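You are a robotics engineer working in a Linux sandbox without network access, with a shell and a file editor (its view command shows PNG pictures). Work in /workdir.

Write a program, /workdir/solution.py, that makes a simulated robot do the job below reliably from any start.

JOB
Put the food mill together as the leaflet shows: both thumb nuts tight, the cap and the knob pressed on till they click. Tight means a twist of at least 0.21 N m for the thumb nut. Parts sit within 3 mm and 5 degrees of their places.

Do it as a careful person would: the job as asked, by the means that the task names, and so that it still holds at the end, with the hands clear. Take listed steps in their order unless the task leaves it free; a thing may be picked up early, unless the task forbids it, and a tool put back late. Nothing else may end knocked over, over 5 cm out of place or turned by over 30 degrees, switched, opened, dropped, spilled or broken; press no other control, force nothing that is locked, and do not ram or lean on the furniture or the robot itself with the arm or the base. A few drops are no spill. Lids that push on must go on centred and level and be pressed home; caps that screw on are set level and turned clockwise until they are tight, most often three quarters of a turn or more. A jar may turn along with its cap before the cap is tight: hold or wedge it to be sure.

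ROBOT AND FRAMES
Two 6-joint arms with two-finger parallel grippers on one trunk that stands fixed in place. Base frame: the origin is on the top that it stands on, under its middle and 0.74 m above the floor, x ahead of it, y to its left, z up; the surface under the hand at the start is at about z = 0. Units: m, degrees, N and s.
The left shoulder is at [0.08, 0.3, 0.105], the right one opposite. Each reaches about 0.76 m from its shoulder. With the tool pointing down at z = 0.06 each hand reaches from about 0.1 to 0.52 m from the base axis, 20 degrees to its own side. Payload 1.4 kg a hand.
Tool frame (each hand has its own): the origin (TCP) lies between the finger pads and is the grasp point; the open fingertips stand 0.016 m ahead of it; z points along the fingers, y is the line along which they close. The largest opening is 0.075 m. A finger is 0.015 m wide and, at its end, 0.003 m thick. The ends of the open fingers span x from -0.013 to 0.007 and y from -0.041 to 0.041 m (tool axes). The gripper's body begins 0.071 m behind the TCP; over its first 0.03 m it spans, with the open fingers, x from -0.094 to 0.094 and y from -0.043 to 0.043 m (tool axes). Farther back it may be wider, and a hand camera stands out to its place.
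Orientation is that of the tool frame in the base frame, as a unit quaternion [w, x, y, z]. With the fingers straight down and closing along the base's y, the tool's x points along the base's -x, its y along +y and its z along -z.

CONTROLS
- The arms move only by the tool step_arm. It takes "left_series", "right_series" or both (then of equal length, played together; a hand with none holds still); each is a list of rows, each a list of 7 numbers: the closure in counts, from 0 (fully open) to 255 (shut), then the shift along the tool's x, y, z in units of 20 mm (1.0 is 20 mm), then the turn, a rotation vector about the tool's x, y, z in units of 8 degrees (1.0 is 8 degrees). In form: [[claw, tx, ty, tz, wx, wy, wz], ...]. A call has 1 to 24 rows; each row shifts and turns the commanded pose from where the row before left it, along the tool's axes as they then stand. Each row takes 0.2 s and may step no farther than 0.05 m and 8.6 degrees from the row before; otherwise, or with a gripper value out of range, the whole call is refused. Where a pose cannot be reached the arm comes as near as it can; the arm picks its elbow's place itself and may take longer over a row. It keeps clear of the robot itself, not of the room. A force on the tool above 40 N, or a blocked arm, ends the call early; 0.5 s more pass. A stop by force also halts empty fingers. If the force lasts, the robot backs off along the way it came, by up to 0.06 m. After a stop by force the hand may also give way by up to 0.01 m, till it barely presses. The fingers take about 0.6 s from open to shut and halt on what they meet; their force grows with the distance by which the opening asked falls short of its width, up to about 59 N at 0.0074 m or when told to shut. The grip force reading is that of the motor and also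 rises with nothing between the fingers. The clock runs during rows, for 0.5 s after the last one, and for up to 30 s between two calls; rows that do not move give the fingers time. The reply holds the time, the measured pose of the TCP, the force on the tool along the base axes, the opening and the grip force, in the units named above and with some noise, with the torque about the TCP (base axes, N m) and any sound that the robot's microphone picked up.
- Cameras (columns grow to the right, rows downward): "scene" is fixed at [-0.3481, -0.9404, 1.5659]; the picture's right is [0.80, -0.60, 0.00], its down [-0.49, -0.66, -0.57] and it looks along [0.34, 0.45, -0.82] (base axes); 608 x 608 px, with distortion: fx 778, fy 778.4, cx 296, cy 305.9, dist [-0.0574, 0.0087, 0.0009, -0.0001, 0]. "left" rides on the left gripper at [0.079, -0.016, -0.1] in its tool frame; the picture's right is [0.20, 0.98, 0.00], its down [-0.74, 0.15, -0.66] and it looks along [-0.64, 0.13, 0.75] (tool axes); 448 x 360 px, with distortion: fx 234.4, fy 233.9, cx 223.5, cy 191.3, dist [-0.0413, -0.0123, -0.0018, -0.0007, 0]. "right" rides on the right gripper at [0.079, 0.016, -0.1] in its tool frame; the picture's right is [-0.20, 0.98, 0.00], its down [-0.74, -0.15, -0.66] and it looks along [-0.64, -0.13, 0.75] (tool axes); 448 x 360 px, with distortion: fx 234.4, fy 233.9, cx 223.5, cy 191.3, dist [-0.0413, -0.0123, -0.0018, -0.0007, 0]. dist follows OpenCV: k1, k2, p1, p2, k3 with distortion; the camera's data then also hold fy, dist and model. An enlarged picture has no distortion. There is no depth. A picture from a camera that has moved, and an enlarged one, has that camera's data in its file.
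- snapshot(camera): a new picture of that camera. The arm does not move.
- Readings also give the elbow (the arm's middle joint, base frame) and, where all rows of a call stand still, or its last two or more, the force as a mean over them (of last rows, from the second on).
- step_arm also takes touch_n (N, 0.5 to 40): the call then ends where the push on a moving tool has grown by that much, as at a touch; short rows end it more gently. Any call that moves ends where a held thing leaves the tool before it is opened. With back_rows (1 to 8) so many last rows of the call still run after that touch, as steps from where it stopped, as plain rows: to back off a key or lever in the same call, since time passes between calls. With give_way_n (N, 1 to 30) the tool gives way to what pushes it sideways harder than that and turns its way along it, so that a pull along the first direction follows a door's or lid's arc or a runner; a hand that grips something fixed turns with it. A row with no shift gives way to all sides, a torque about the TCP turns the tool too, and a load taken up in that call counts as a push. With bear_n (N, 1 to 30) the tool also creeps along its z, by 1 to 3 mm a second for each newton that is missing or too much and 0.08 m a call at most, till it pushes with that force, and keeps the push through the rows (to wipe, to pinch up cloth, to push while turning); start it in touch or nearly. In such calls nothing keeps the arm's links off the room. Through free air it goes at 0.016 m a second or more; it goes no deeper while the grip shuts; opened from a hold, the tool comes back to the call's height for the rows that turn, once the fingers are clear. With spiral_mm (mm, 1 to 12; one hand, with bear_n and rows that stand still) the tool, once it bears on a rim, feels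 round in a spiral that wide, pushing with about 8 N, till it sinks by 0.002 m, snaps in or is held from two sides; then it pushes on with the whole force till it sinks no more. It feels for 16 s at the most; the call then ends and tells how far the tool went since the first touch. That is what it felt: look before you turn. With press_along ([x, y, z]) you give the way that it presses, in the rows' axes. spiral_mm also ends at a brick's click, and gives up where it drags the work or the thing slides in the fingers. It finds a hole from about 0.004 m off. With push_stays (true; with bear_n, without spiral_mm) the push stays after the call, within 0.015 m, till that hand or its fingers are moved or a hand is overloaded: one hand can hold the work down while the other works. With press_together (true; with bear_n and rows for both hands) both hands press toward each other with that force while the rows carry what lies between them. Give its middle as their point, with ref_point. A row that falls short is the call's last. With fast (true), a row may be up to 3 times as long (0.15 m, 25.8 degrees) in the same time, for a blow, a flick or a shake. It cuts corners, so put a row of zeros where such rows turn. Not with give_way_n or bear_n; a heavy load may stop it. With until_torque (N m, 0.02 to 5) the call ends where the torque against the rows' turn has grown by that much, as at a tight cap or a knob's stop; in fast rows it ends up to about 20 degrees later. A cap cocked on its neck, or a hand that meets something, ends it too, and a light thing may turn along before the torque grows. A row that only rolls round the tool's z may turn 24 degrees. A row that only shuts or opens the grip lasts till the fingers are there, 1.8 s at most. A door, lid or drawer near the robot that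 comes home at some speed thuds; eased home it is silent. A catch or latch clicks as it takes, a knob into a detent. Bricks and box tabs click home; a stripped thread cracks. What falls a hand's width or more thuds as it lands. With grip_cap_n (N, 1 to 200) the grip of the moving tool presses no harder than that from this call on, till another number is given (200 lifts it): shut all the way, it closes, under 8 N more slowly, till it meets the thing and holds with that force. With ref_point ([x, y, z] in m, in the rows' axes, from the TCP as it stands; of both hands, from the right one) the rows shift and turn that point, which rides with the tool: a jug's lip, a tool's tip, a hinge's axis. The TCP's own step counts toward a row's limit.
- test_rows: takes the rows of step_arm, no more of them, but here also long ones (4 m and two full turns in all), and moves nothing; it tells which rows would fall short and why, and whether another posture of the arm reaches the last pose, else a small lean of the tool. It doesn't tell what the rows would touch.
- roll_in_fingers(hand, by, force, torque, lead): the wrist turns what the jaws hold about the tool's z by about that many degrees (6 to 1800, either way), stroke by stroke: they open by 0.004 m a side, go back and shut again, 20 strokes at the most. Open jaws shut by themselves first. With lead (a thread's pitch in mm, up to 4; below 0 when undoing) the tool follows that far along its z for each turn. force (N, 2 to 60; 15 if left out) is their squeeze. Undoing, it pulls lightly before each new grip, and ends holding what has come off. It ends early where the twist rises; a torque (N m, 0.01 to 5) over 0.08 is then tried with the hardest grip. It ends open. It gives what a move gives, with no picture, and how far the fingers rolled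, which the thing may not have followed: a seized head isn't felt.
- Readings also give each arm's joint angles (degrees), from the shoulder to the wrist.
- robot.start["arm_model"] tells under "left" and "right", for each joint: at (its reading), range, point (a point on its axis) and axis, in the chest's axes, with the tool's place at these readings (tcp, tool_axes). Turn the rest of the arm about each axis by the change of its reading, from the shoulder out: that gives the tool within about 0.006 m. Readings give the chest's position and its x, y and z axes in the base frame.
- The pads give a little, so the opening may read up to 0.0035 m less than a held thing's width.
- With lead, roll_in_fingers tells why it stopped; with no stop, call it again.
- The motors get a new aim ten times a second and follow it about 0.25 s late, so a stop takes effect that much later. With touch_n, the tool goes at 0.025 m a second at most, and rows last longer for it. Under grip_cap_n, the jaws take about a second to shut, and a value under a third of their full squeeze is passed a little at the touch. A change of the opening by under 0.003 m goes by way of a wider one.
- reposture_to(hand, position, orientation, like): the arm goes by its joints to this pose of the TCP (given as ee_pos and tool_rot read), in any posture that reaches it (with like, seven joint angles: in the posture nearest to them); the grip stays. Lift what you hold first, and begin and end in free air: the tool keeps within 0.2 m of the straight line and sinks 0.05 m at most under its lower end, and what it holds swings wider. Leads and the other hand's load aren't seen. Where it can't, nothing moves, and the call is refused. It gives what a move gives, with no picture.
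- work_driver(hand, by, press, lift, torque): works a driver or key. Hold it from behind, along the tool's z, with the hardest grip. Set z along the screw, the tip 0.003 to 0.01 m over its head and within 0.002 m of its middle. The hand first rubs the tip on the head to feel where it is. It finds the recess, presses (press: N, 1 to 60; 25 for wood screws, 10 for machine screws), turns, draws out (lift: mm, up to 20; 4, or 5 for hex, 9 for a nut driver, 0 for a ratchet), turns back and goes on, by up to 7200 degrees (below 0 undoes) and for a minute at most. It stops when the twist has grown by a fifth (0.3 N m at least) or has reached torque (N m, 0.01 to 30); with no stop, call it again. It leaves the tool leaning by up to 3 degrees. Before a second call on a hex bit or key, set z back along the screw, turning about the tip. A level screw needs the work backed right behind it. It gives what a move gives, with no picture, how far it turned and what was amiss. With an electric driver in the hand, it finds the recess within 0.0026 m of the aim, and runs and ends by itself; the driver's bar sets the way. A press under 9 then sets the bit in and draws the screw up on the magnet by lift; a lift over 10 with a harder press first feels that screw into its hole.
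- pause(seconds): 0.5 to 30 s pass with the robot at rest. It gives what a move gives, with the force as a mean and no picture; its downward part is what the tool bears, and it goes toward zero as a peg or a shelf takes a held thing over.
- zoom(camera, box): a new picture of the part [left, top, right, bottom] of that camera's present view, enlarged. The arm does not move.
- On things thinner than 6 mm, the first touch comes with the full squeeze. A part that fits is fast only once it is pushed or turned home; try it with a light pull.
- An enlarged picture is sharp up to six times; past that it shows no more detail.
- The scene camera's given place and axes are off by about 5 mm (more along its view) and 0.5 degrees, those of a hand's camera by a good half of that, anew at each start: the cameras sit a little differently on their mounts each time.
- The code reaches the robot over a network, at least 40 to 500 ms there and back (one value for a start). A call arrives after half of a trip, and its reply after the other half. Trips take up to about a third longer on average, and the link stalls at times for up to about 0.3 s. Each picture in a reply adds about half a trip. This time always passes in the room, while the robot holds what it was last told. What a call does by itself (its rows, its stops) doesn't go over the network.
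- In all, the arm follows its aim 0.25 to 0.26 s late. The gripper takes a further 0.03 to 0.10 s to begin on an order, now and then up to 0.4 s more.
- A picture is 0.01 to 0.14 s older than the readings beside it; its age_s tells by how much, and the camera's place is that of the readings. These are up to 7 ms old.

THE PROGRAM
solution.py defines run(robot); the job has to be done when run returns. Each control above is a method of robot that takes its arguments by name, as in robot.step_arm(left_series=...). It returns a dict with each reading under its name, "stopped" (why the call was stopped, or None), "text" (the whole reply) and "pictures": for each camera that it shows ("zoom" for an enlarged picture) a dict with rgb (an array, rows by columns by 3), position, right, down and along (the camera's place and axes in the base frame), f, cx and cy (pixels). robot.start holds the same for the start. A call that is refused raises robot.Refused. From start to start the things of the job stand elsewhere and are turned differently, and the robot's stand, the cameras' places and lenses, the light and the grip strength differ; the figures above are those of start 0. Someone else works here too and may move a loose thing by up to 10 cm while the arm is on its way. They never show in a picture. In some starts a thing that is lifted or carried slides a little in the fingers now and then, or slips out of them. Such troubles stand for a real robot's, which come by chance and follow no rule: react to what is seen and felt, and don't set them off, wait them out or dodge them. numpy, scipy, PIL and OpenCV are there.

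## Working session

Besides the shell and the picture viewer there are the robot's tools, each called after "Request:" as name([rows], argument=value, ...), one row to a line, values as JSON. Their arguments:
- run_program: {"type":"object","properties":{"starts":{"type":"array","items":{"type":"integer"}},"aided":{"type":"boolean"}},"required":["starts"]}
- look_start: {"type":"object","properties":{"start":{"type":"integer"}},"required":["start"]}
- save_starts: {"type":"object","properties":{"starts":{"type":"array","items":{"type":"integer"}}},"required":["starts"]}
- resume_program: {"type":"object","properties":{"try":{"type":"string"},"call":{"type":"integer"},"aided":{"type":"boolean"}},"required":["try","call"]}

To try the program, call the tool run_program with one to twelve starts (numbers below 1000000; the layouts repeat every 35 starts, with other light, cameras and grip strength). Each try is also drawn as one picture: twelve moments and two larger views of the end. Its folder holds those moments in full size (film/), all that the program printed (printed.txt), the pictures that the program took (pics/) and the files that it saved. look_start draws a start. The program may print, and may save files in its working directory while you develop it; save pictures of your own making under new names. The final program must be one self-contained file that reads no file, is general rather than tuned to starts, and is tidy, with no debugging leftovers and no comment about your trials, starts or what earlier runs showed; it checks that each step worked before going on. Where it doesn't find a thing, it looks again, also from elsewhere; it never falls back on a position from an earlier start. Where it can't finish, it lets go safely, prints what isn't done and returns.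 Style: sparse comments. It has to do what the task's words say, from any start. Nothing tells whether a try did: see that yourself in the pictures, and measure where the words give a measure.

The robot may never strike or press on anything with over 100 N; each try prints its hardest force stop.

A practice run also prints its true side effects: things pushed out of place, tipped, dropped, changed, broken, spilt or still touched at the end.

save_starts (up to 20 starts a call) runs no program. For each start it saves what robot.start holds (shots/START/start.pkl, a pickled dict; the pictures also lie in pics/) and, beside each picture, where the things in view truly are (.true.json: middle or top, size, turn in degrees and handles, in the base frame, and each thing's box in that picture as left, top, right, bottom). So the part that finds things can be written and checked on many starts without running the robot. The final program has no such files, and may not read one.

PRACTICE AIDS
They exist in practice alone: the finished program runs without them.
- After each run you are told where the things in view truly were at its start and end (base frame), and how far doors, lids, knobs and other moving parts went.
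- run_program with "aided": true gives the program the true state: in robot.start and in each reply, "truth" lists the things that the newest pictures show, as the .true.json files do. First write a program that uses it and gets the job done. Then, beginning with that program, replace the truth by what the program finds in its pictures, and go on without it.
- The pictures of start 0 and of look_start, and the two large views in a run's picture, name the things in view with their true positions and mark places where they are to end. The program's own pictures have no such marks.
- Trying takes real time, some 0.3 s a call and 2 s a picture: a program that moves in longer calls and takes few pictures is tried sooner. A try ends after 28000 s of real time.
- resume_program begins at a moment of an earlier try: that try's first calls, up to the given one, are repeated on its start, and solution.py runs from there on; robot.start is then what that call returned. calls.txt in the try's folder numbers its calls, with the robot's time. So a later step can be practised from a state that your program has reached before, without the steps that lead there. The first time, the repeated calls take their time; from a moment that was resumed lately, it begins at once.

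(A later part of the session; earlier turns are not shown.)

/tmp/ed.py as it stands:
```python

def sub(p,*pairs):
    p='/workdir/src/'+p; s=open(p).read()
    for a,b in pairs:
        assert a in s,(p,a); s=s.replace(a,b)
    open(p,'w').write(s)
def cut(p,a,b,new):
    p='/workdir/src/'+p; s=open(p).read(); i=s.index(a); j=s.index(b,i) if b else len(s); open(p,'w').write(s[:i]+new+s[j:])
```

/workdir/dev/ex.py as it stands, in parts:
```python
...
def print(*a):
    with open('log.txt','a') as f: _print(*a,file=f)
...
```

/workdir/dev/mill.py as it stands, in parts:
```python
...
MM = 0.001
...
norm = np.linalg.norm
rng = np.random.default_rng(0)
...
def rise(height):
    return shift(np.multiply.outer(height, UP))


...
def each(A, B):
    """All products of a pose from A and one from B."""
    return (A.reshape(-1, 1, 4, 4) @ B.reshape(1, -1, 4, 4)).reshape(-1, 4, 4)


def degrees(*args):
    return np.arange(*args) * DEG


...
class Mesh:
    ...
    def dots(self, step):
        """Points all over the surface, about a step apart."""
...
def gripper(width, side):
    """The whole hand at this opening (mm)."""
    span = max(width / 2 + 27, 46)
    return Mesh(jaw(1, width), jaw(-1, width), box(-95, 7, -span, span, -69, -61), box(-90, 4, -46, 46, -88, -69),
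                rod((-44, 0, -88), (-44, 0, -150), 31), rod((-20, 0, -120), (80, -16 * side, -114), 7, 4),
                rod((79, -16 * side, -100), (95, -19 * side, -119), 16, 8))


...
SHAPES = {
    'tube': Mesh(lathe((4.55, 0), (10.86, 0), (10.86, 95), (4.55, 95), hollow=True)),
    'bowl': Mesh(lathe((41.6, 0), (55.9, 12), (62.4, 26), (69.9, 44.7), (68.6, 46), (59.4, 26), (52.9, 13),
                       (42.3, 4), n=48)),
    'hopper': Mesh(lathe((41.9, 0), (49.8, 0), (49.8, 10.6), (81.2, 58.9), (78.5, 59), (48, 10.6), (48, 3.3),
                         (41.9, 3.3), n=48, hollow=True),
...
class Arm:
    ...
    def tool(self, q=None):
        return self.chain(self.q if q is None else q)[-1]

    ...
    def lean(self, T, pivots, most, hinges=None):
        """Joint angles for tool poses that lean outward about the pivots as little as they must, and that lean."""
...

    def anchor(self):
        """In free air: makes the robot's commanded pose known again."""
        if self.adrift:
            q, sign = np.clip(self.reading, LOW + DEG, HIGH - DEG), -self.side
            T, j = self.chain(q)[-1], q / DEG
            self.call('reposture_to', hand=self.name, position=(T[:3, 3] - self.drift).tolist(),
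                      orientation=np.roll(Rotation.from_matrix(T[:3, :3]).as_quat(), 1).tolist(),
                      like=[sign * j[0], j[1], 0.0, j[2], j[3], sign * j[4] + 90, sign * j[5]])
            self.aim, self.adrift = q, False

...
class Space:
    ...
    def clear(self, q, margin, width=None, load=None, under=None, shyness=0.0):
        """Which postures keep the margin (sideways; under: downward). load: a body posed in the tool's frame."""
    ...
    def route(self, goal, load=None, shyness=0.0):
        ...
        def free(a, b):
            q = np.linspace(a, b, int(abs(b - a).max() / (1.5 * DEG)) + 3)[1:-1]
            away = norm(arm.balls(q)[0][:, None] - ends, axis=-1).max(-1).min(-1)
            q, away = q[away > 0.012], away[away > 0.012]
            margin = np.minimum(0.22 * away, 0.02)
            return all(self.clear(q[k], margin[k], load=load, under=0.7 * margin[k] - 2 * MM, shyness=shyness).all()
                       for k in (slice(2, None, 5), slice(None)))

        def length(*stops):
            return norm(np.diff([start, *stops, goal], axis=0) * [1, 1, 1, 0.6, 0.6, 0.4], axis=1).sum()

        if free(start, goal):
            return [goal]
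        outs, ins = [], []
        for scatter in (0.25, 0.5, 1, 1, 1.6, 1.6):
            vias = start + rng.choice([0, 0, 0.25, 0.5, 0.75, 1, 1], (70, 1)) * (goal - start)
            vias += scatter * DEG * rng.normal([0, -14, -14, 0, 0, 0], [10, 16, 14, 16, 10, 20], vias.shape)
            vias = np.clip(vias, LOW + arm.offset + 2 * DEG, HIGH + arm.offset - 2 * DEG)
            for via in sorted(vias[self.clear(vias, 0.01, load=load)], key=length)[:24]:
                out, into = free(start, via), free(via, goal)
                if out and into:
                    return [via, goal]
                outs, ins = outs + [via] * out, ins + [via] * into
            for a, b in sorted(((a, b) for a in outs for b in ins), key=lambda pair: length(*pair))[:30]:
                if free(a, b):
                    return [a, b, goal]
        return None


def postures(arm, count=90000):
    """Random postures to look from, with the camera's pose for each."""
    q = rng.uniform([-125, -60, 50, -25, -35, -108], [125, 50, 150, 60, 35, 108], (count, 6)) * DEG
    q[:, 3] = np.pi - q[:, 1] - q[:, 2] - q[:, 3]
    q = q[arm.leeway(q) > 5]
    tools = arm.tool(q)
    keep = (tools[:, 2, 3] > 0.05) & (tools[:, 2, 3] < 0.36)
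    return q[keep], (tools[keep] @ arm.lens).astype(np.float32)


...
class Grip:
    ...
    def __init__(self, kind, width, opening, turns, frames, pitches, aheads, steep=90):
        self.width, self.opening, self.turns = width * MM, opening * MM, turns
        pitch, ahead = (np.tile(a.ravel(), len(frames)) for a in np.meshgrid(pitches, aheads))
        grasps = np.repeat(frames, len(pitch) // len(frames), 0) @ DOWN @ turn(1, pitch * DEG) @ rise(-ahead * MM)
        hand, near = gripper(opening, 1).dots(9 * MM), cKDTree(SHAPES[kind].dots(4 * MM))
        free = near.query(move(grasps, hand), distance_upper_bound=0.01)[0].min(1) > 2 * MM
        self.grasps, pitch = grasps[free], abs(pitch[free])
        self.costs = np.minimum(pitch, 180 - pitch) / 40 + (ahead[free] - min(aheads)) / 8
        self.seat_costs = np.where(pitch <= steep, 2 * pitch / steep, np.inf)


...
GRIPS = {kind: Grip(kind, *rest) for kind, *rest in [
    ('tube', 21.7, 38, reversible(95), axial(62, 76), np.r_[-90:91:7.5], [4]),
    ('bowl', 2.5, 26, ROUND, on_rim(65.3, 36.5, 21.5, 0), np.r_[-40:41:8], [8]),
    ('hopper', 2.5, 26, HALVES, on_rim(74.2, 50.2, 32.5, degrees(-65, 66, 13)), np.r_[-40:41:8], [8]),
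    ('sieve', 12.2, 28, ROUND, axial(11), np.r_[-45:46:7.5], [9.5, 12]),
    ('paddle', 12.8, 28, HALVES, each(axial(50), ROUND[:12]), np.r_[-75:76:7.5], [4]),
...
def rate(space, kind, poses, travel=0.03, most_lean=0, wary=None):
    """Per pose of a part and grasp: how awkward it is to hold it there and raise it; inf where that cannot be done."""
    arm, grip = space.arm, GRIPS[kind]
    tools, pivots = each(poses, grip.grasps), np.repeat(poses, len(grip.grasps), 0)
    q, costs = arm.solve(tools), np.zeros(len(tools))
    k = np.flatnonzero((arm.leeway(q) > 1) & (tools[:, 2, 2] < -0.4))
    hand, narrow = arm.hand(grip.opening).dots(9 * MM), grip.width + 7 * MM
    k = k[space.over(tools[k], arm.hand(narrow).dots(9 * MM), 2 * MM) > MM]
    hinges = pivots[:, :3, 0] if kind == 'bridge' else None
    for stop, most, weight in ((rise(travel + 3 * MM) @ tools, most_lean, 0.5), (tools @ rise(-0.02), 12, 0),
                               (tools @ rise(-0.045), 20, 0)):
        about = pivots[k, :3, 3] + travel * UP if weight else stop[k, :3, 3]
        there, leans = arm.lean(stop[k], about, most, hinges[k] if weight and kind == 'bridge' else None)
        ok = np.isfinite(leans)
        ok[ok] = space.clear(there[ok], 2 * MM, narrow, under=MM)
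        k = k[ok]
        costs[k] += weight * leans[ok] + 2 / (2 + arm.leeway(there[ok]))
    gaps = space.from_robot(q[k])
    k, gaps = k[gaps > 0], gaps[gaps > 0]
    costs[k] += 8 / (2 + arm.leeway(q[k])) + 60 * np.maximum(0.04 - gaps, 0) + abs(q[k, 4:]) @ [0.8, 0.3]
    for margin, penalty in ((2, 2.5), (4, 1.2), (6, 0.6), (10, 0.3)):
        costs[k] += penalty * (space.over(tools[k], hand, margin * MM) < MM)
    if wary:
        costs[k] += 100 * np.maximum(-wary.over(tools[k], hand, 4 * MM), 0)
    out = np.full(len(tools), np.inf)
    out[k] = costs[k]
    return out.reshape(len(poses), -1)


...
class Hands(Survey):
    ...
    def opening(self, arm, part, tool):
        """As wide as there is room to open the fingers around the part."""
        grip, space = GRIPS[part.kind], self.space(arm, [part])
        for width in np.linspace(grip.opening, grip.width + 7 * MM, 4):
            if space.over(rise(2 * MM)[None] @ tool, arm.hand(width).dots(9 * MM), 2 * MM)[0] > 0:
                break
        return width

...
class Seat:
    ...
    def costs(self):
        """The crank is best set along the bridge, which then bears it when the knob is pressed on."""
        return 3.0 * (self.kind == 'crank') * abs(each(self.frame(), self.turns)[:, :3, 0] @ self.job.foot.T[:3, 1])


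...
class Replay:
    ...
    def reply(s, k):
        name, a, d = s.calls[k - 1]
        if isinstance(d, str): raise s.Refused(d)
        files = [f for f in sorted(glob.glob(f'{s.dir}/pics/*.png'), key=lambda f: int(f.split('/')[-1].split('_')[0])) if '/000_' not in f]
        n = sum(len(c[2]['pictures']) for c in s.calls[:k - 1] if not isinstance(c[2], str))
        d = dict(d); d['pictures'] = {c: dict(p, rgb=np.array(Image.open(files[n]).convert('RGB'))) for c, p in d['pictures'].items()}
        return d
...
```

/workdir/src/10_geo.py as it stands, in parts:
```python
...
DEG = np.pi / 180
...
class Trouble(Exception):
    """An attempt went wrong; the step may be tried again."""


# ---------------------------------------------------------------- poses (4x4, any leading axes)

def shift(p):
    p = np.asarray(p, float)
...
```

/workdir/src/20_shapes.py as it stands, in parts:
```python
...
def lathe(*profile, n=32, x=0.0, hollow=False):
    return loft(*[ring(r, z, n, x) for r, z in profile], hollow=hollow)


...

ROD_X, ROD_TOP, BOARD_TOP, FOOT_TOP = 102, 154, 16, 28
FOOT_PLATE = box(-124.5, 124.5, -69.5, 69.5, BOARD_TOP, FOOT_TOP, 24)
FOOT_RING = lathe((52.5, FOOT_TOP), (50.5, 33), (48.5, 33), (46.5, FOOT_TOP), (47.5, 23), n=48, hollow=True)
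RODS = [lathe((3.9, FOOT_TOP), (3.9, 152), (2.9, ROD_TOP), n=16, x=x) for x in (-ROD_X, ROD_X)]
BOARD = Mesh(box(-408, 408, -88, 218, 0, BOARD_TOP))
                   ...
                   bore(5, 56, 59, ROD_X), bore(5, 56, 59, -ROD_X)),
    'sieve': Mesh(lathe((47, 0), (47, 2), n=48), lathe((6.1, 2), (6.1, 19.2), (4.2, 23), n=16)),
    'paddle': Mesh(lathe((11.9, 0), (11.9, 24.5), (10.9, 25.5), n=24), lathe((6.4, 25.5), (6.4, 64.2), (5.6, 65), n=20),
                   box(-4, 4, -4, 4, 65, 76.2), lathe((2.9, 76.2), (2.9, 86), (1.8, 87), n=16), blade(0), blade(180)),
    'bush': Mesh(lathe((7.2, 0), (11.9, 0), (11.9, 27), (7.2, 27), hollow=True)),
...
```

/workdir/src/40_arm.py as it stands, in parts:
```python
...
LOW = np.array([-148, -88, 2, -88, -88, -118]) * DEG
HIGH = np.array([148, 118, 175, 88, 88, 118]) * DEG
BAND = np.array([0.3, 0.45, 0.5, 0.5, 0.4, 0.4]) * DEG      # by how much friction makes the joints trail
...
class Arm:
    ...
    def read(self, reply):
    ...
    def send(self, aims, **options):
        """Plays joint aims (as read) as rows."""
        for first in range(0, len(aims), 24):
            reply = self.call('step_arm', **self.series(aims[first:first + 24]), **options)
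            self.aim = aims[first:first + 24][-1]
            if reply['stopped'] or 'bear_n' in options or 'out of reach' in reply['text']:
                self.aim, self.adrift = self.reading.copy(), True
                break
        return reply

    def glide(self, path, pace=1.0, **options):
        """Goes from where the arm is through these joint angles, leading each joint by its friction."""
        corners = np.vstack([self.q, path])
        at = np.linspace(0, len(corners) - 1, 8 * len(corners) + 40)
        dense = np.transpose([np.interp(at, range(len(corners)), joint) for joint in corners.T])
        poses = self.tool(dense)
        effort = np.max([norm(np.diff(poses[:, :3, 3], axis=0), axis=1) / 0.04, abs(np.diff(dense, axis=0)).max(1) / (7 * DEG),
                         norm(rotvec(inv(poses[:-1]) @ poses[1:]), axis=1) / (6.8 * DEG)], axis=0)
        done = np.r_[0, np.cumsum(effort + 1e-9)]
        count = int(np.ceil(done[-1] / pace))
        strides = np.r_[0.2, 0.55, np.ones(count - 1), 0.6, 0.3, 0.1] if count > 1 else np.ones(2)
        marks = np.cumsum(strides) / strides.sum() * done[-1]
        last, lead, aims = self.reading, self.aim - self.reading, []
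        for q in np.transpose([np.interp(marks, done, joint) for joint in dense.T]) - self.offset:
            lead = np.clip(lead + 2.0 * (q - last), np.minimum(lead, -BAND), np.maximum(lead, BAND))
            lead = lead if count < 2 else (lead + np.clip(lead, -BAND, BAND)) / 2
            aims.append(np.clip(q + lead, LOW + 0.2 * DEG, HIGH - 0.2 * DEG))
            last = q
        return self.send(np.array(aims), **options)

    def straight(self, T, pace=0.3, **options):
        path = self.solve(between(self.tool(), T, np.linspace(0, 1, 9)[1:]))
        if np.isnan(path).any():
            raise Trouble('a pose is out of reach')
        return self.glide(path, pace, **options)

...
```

```bash
cd /workdir && cp -r src /tmp/src_0300
python - <<'E'
exec(open('/tmp/ed.py').read())
sub('10_geo.py',('''    """An attempt went wrong; the step may be tried again."""
''','''    """An attempt went wrong; the step may be tried again."""


class Slip(Trouble):
    """The hand no longer holds its part."""
'''))
sub('20_shapes.py',('102, 154, 16, 28','102, 153.2, 16, 28'),('(3.9, 152), (2.9, ROD_TOP)','(3.9, 151.5), (2.9, ROD_TOP)'),
 ("lathe((47, 0), (47, 2), n=48), lathe((6.1, 2), (6.1, 19.2), (4.2, 23), n=16)","lathe((47, 0), (47, 2.7), n=48), lathe((6.1, 2.7), (6.1, 19.7), (4.2, 23.5), n=16)"),
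 ("lathe((2.9, 76.2), (2.9, 86), (1.8, 87), n=16)","lathe((2.9, 76.2), (2.9, 86.3), (1.8, 87.4), n=16)"))
sub('40_arm.py',
("""            if reply['stopped'] or 'bear_n' in options or 'out of reach' in reply['text']:
                self.aim, self.adrift = self.reading.copy(), True
                break
        return reply

    def glide(self, path, pace=1.0, **options):
        \"\"\"Goes from where the arm is through these joint angles, leading each joint by its friction.\"\"\"
""","""            if reply['stopped'] or 'out of reach' in reply['text']:
                self.aim, self.adrift = self.reading.copy(), True
                break
        if 'left the tool' in (reply['stopped'] or ''):
            raise Slip(f'the {self.name} hand lost what it held')
        return reply

    def trace(self, path, keep_lead=False, **options):
        \"\"\"One row for each of these joint angles, leading each joint by its friction.\"\"\"
        last, lead, aims = self.reading, self.aim - self.reading, []
        if not keep_lead:
            last, lead = np.clip(path[0] - self.offset, *np.sort([self.reading, self.aim], axis=0)), np.clip(lead, -BAND, BAND)
        for q in path - self.offset:
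            lead = np.clip(lead + 2.0 * (q - last), np.minimum(lead, -BAND), np.maximum(lead, BAND))
            lead = lead if len(path) < 3 else (lead + np.clip(lead, -BAND, BAND)) / 2
            aims.append(np.clip(q + lead, LOW + 0.2 * DEG, HIGH - 0.2 * DEG))
            last = q
        return self.send(np.array(aims), **options)

    def glide(self, path, pace=1.0, **options):
        \"\"\"Goes smoothly from where the arm is through these joint angles.\"\"\"
"""))
cut('40_arm.py',"        last, lead, aims = self.reading, self.aim - self.reading, []\n        for q in np.transpose(","    def straight(",
"""        return self.trace(np.transpose([np.interp(marks, done, joint) for joint in dense.T]), True, **options)

""")
E
sed -n '/def send/,/def straight/p' src/40_arm.py
```

```text
    def send(self, aims, **options):
        """Plays joint aims (as read) as rows."""
        for first in range(0, len(aims), 24):
            reply = self.call('step_arm', **self.series(aims[first:first + 24]), **options)
            self.aim = aims[first:first + 24][-1]
            if reply['stopped'] or 'out of reach' in reply['text']:
                self.aim, self.adrift = self.reading.copy(), True
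                break
        if 'left the tool' in (reply['stopped'] or ''):
            raise Slip(f'the {self.name} hand lost what it held')
        return reply

    def trace(self, path, keep_lead=False, **options):
        """One row for each of these joint angles, leading each joint by its friction."""
        last, lead, aims = self.reading, self.aim - self.reading, []
        if not keep_lead:
            last, lead = np.clip(path[0] - self.offset, *np.sort([self.reading, self.aim], axis=0)), np.clip(lead, -BAND, BAND)
        for q in path - self.offset:
            lead = np.clip(lead + 2.0 * (q - last), np.minimum(lead, -BAND), np.maximum(lead, BAND))
            lead = lead if len(path) < 3 else (lead + np.clip(lead, -BAND, BAND)) / 2
            aims.append(np.clip(q + lead, LOW + 0.2 * DEG, HIGH - 0.2 * DEG))
            last = q
        return self.send(np.array(aims), **options)

    def glide(self, path, pace=1.0, **options):
        """Goes smoothly from where the arm is through these joint angles."""
        corners = np.vstack([self.q, path])
        at = np.linspace(0, len(corners) - 1, 8 * len(corners) + 40)
        dense = np.transpose([np.interp(at, range(len(corners)), joint) for joint in corners.T])
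        poses = self.tool(dense)
        effort = np.max([norm(np.diff(poses[:, :3, 3], axis=0), axis=1) / 0.04, abs(np.diff(dense, axis=0)).max(1) / (7 * DEG),
                         norm(rotvec(inv(poses[:-1]) @ poses[1:]), axis=1) / (6.8 * DEG)], axis=0)
        done = np.r_[0, np.cumsum(effort + 1e-9)]
        count = int(np.ceil(done[-1] / pace))
        strides = np.r_[0.2, 0.55, np.ones(count - 1), 0.6, 0.3, 0.1] if count > 1 else np.ones(2)
        marks = np.cumsum(strides) / strides.sum() * done[-1]
        return self.trace(np.transpose([np.interp(marks, done, joint) for joint in dense.T]), True, **options)

    def straight(self, T, pace=0.3, **options):
```

```bash
cd /workdir && python - <<'E'
exec(open('/tmp/ed.py').read())
sub('40_arm.py',
("def trace(self, path, keep_lead=False, **options):","def trace(self, path, **options):"),
("""        if not keep_lead:
            last, lead = np.clip(path[0] - self.offset, *np.sort([self.reading, self.aim], axis=0)), np.clip(lead, -BAND, BAND)
""",""),
("dense.T]), True, **options)","dense.T]), **options)"),
("""    def anchor(self):""","""    def relax(self):
        \"\"\"In touch: takes the push off.\"\"\"
        for _ in range(2):
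            if (abs(self.aim - self.reading) > 1.5 * BAND).any():
                self.send(np.linspace(self.aim, self.reading, 4)[1:])

    def anchor(self):"""))
cut('50_space.py',"        if free(start, goal):\n","\n\ndef postures(",
"""        if free(start, goal):
            return [goal]
        tools = each(rise(np.array([0.03, 0.06, 0.1])), arm.tool(np.array([start, goal])))
        raised = arm.lean(tools, tools[:, :3, 3], 40)[0]
        vias, outs, ins, tried = raised[~np.isnan(raised).any(1)], [], [], set()
        if not self.clear(start[None], 0.0, load=load)[0]:
            outs = [via for via in raised[::2] if self.clear(via[None], 0.004, load=load)[0]][:1]
        for scatter in (0.25, 0.5, 1, 1, 1.6, 1.6, 0):
            for via in sorted(vias[self.clear(vias, 0.01, load=load)], key=length)[:24]:
                out, into = free(start, via), free(via, goal)
                if out and into:
                    return [via, goal]
                outs, ins = outs + [via] * out, ins + [via] * into
            pairs = {(i, j) for i in range(len(outs)) for j in range(len(ins))} - tried
            for i, j in sorted(pairs, key=lambda pair: length(outs[pair[0]], ins[pair[1]]))[:30]:
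                if free(outs[i], ins[j]):
                    return [outs[i], ins[j], goal]
                tried.add((i, j))
            vias = start + rng.choice([0, 0, 0.25, 0.5, 0.75, 1, 1], (70, 1)) * (goal - start)
            vias += scatter * DEG * rng.normal([0, -14, -14, 0, 0, 0], [10, 16, 14, 16, 10, 20], vias.shape)
            vias = np.clip(vias, LOW + arm.offset + 2 * DEG, HIGH + arm.offset - 2 * DEG)
        return None
""")
sub('80_grips.py',("degrees(-65, 66, 13)","degrees(-52, 53, 13)"),
("hand, near = gripper(opening, 1).dots(9 * MM), cKDTree(SHAPES[kind].dots(4 * MM))","hand, near = gripper(opening, 1).dots(6 * MM), cKDTree(SHAPES[kind].dots(3 * MM))"),
("""    for margin, penalty in ((2, 2.5)""","""    costs[k] += 25 * np.maximum(norm(tools[k, :2, 3] - arm.base[:2], axis=1) - 0.45, 0)
    for margin, penalty in ((2, 2.5)"""))
E
python build.py lib && python - <<'E'
import sys,time; sys.path.insert(0,'dev'); t=time.time()
from mill import *
print(time.time()-t,{k:len(g.grasps) for k,g in GRIPS.items()})
E
ls /tmp/u*.pkl /tmp/t*.pkl; cat /tmp/f.py /tmp/g.py
```

```text
2054 lines
2.866274356842041 {'tube': 50, 'bowl': 19, 'hopper': 176, 'sieve': 8, 'paddle': 246, 'bush': 75, 'bridge': 258, 'nut': 156, 'crank': 90, 'knob': 96, 'cap': 144}
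/tmp/t1.pkl
/tmp/t15.pkl
/tmp/t18.pkl
/tmp/t19.pkl
/tmp/t2.pkl
/tmp/t4.pkl
/tmp/t5.pkl
/tmp/t6.pkl
/tmp/t8.pkl
/tmp/u1.pkl
/tmp/u15.pkl
/tmp/u18.pkl
/tmp/u19.pkl
/tmp/u2.pkl
/tmp/u4.pkl
/tmp/u5.pkl
/tmp/u6.pkl
/tmp/u8.pkl
import sys; sys.path.insert(0,'/workdir/dev')
import mill; from mill import *
mill.log=lambda *a:None
for s in map(int,sys.argv[1:]):
    S,V,R=load_views(f'010_start{s}')
    for a in S.arms: S.calibrate_lens(a,[v for v in V[:12] if v.arm is a])
    S.find_foot(V[:13]); S.calibrate(V[:13],[(40, 28), (20, 14), (7, 4)])
    for v in V[13:]:
        if v.arm: S.repose(v)
    S.calibrate(V,[(16, 10), (7, 5), (4, 3)]); dump(S,f'/tmp/t{s}.pkl',V); print(s,len(V),S.foot.T[:3,3])
import sys; sys.path.insert(0,'/workdir/dev')
import mill; from mill import *
lines=[]
mill.log=lambda *a:lines.append(' '.join(f'{x:.2f}' if isinstance(x,float) else str(x) for x in a))
for s in map(int,sys.argv[1:]):
    S,V=pickle.load(open(f'/tmp/t{s}.pkl','rb')); t0=time.process_time(); lines.clear()
    S.sample_wood(V); S.carve([S.tint(v) for v in V]); T=truth(s); out=[]
    for kind,n in S.missing():
        t=time.process_time(); B=S.search(kind,V,n); S.parts+=B
        for b in B:
            c=[x for x in T if x['kind']==kind]; x=min(c,key=lambda x:norm(b.middle-x['centre'])) if c else None
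            out.append(f"{kind}:{(np.round((b.middle-x['centre'])*1000).astype(int).tolist() if x else b.middle)} t{np.degrees(angle(b.T[:3,2],UP)):.0f}/{x['tilt'] if x else '?'}")
        if len(B)<n: out.append(kind+' MISSING')
    S.tidy(); print(s,f'{time.process_time()-t0:.0f}s',' | '.join(out),flush=True); open(f'/tmp/g{s}.txt','w').write('\n'.join(lines)); dump(S,f'/tmp/u{s}.pkl',V)
```

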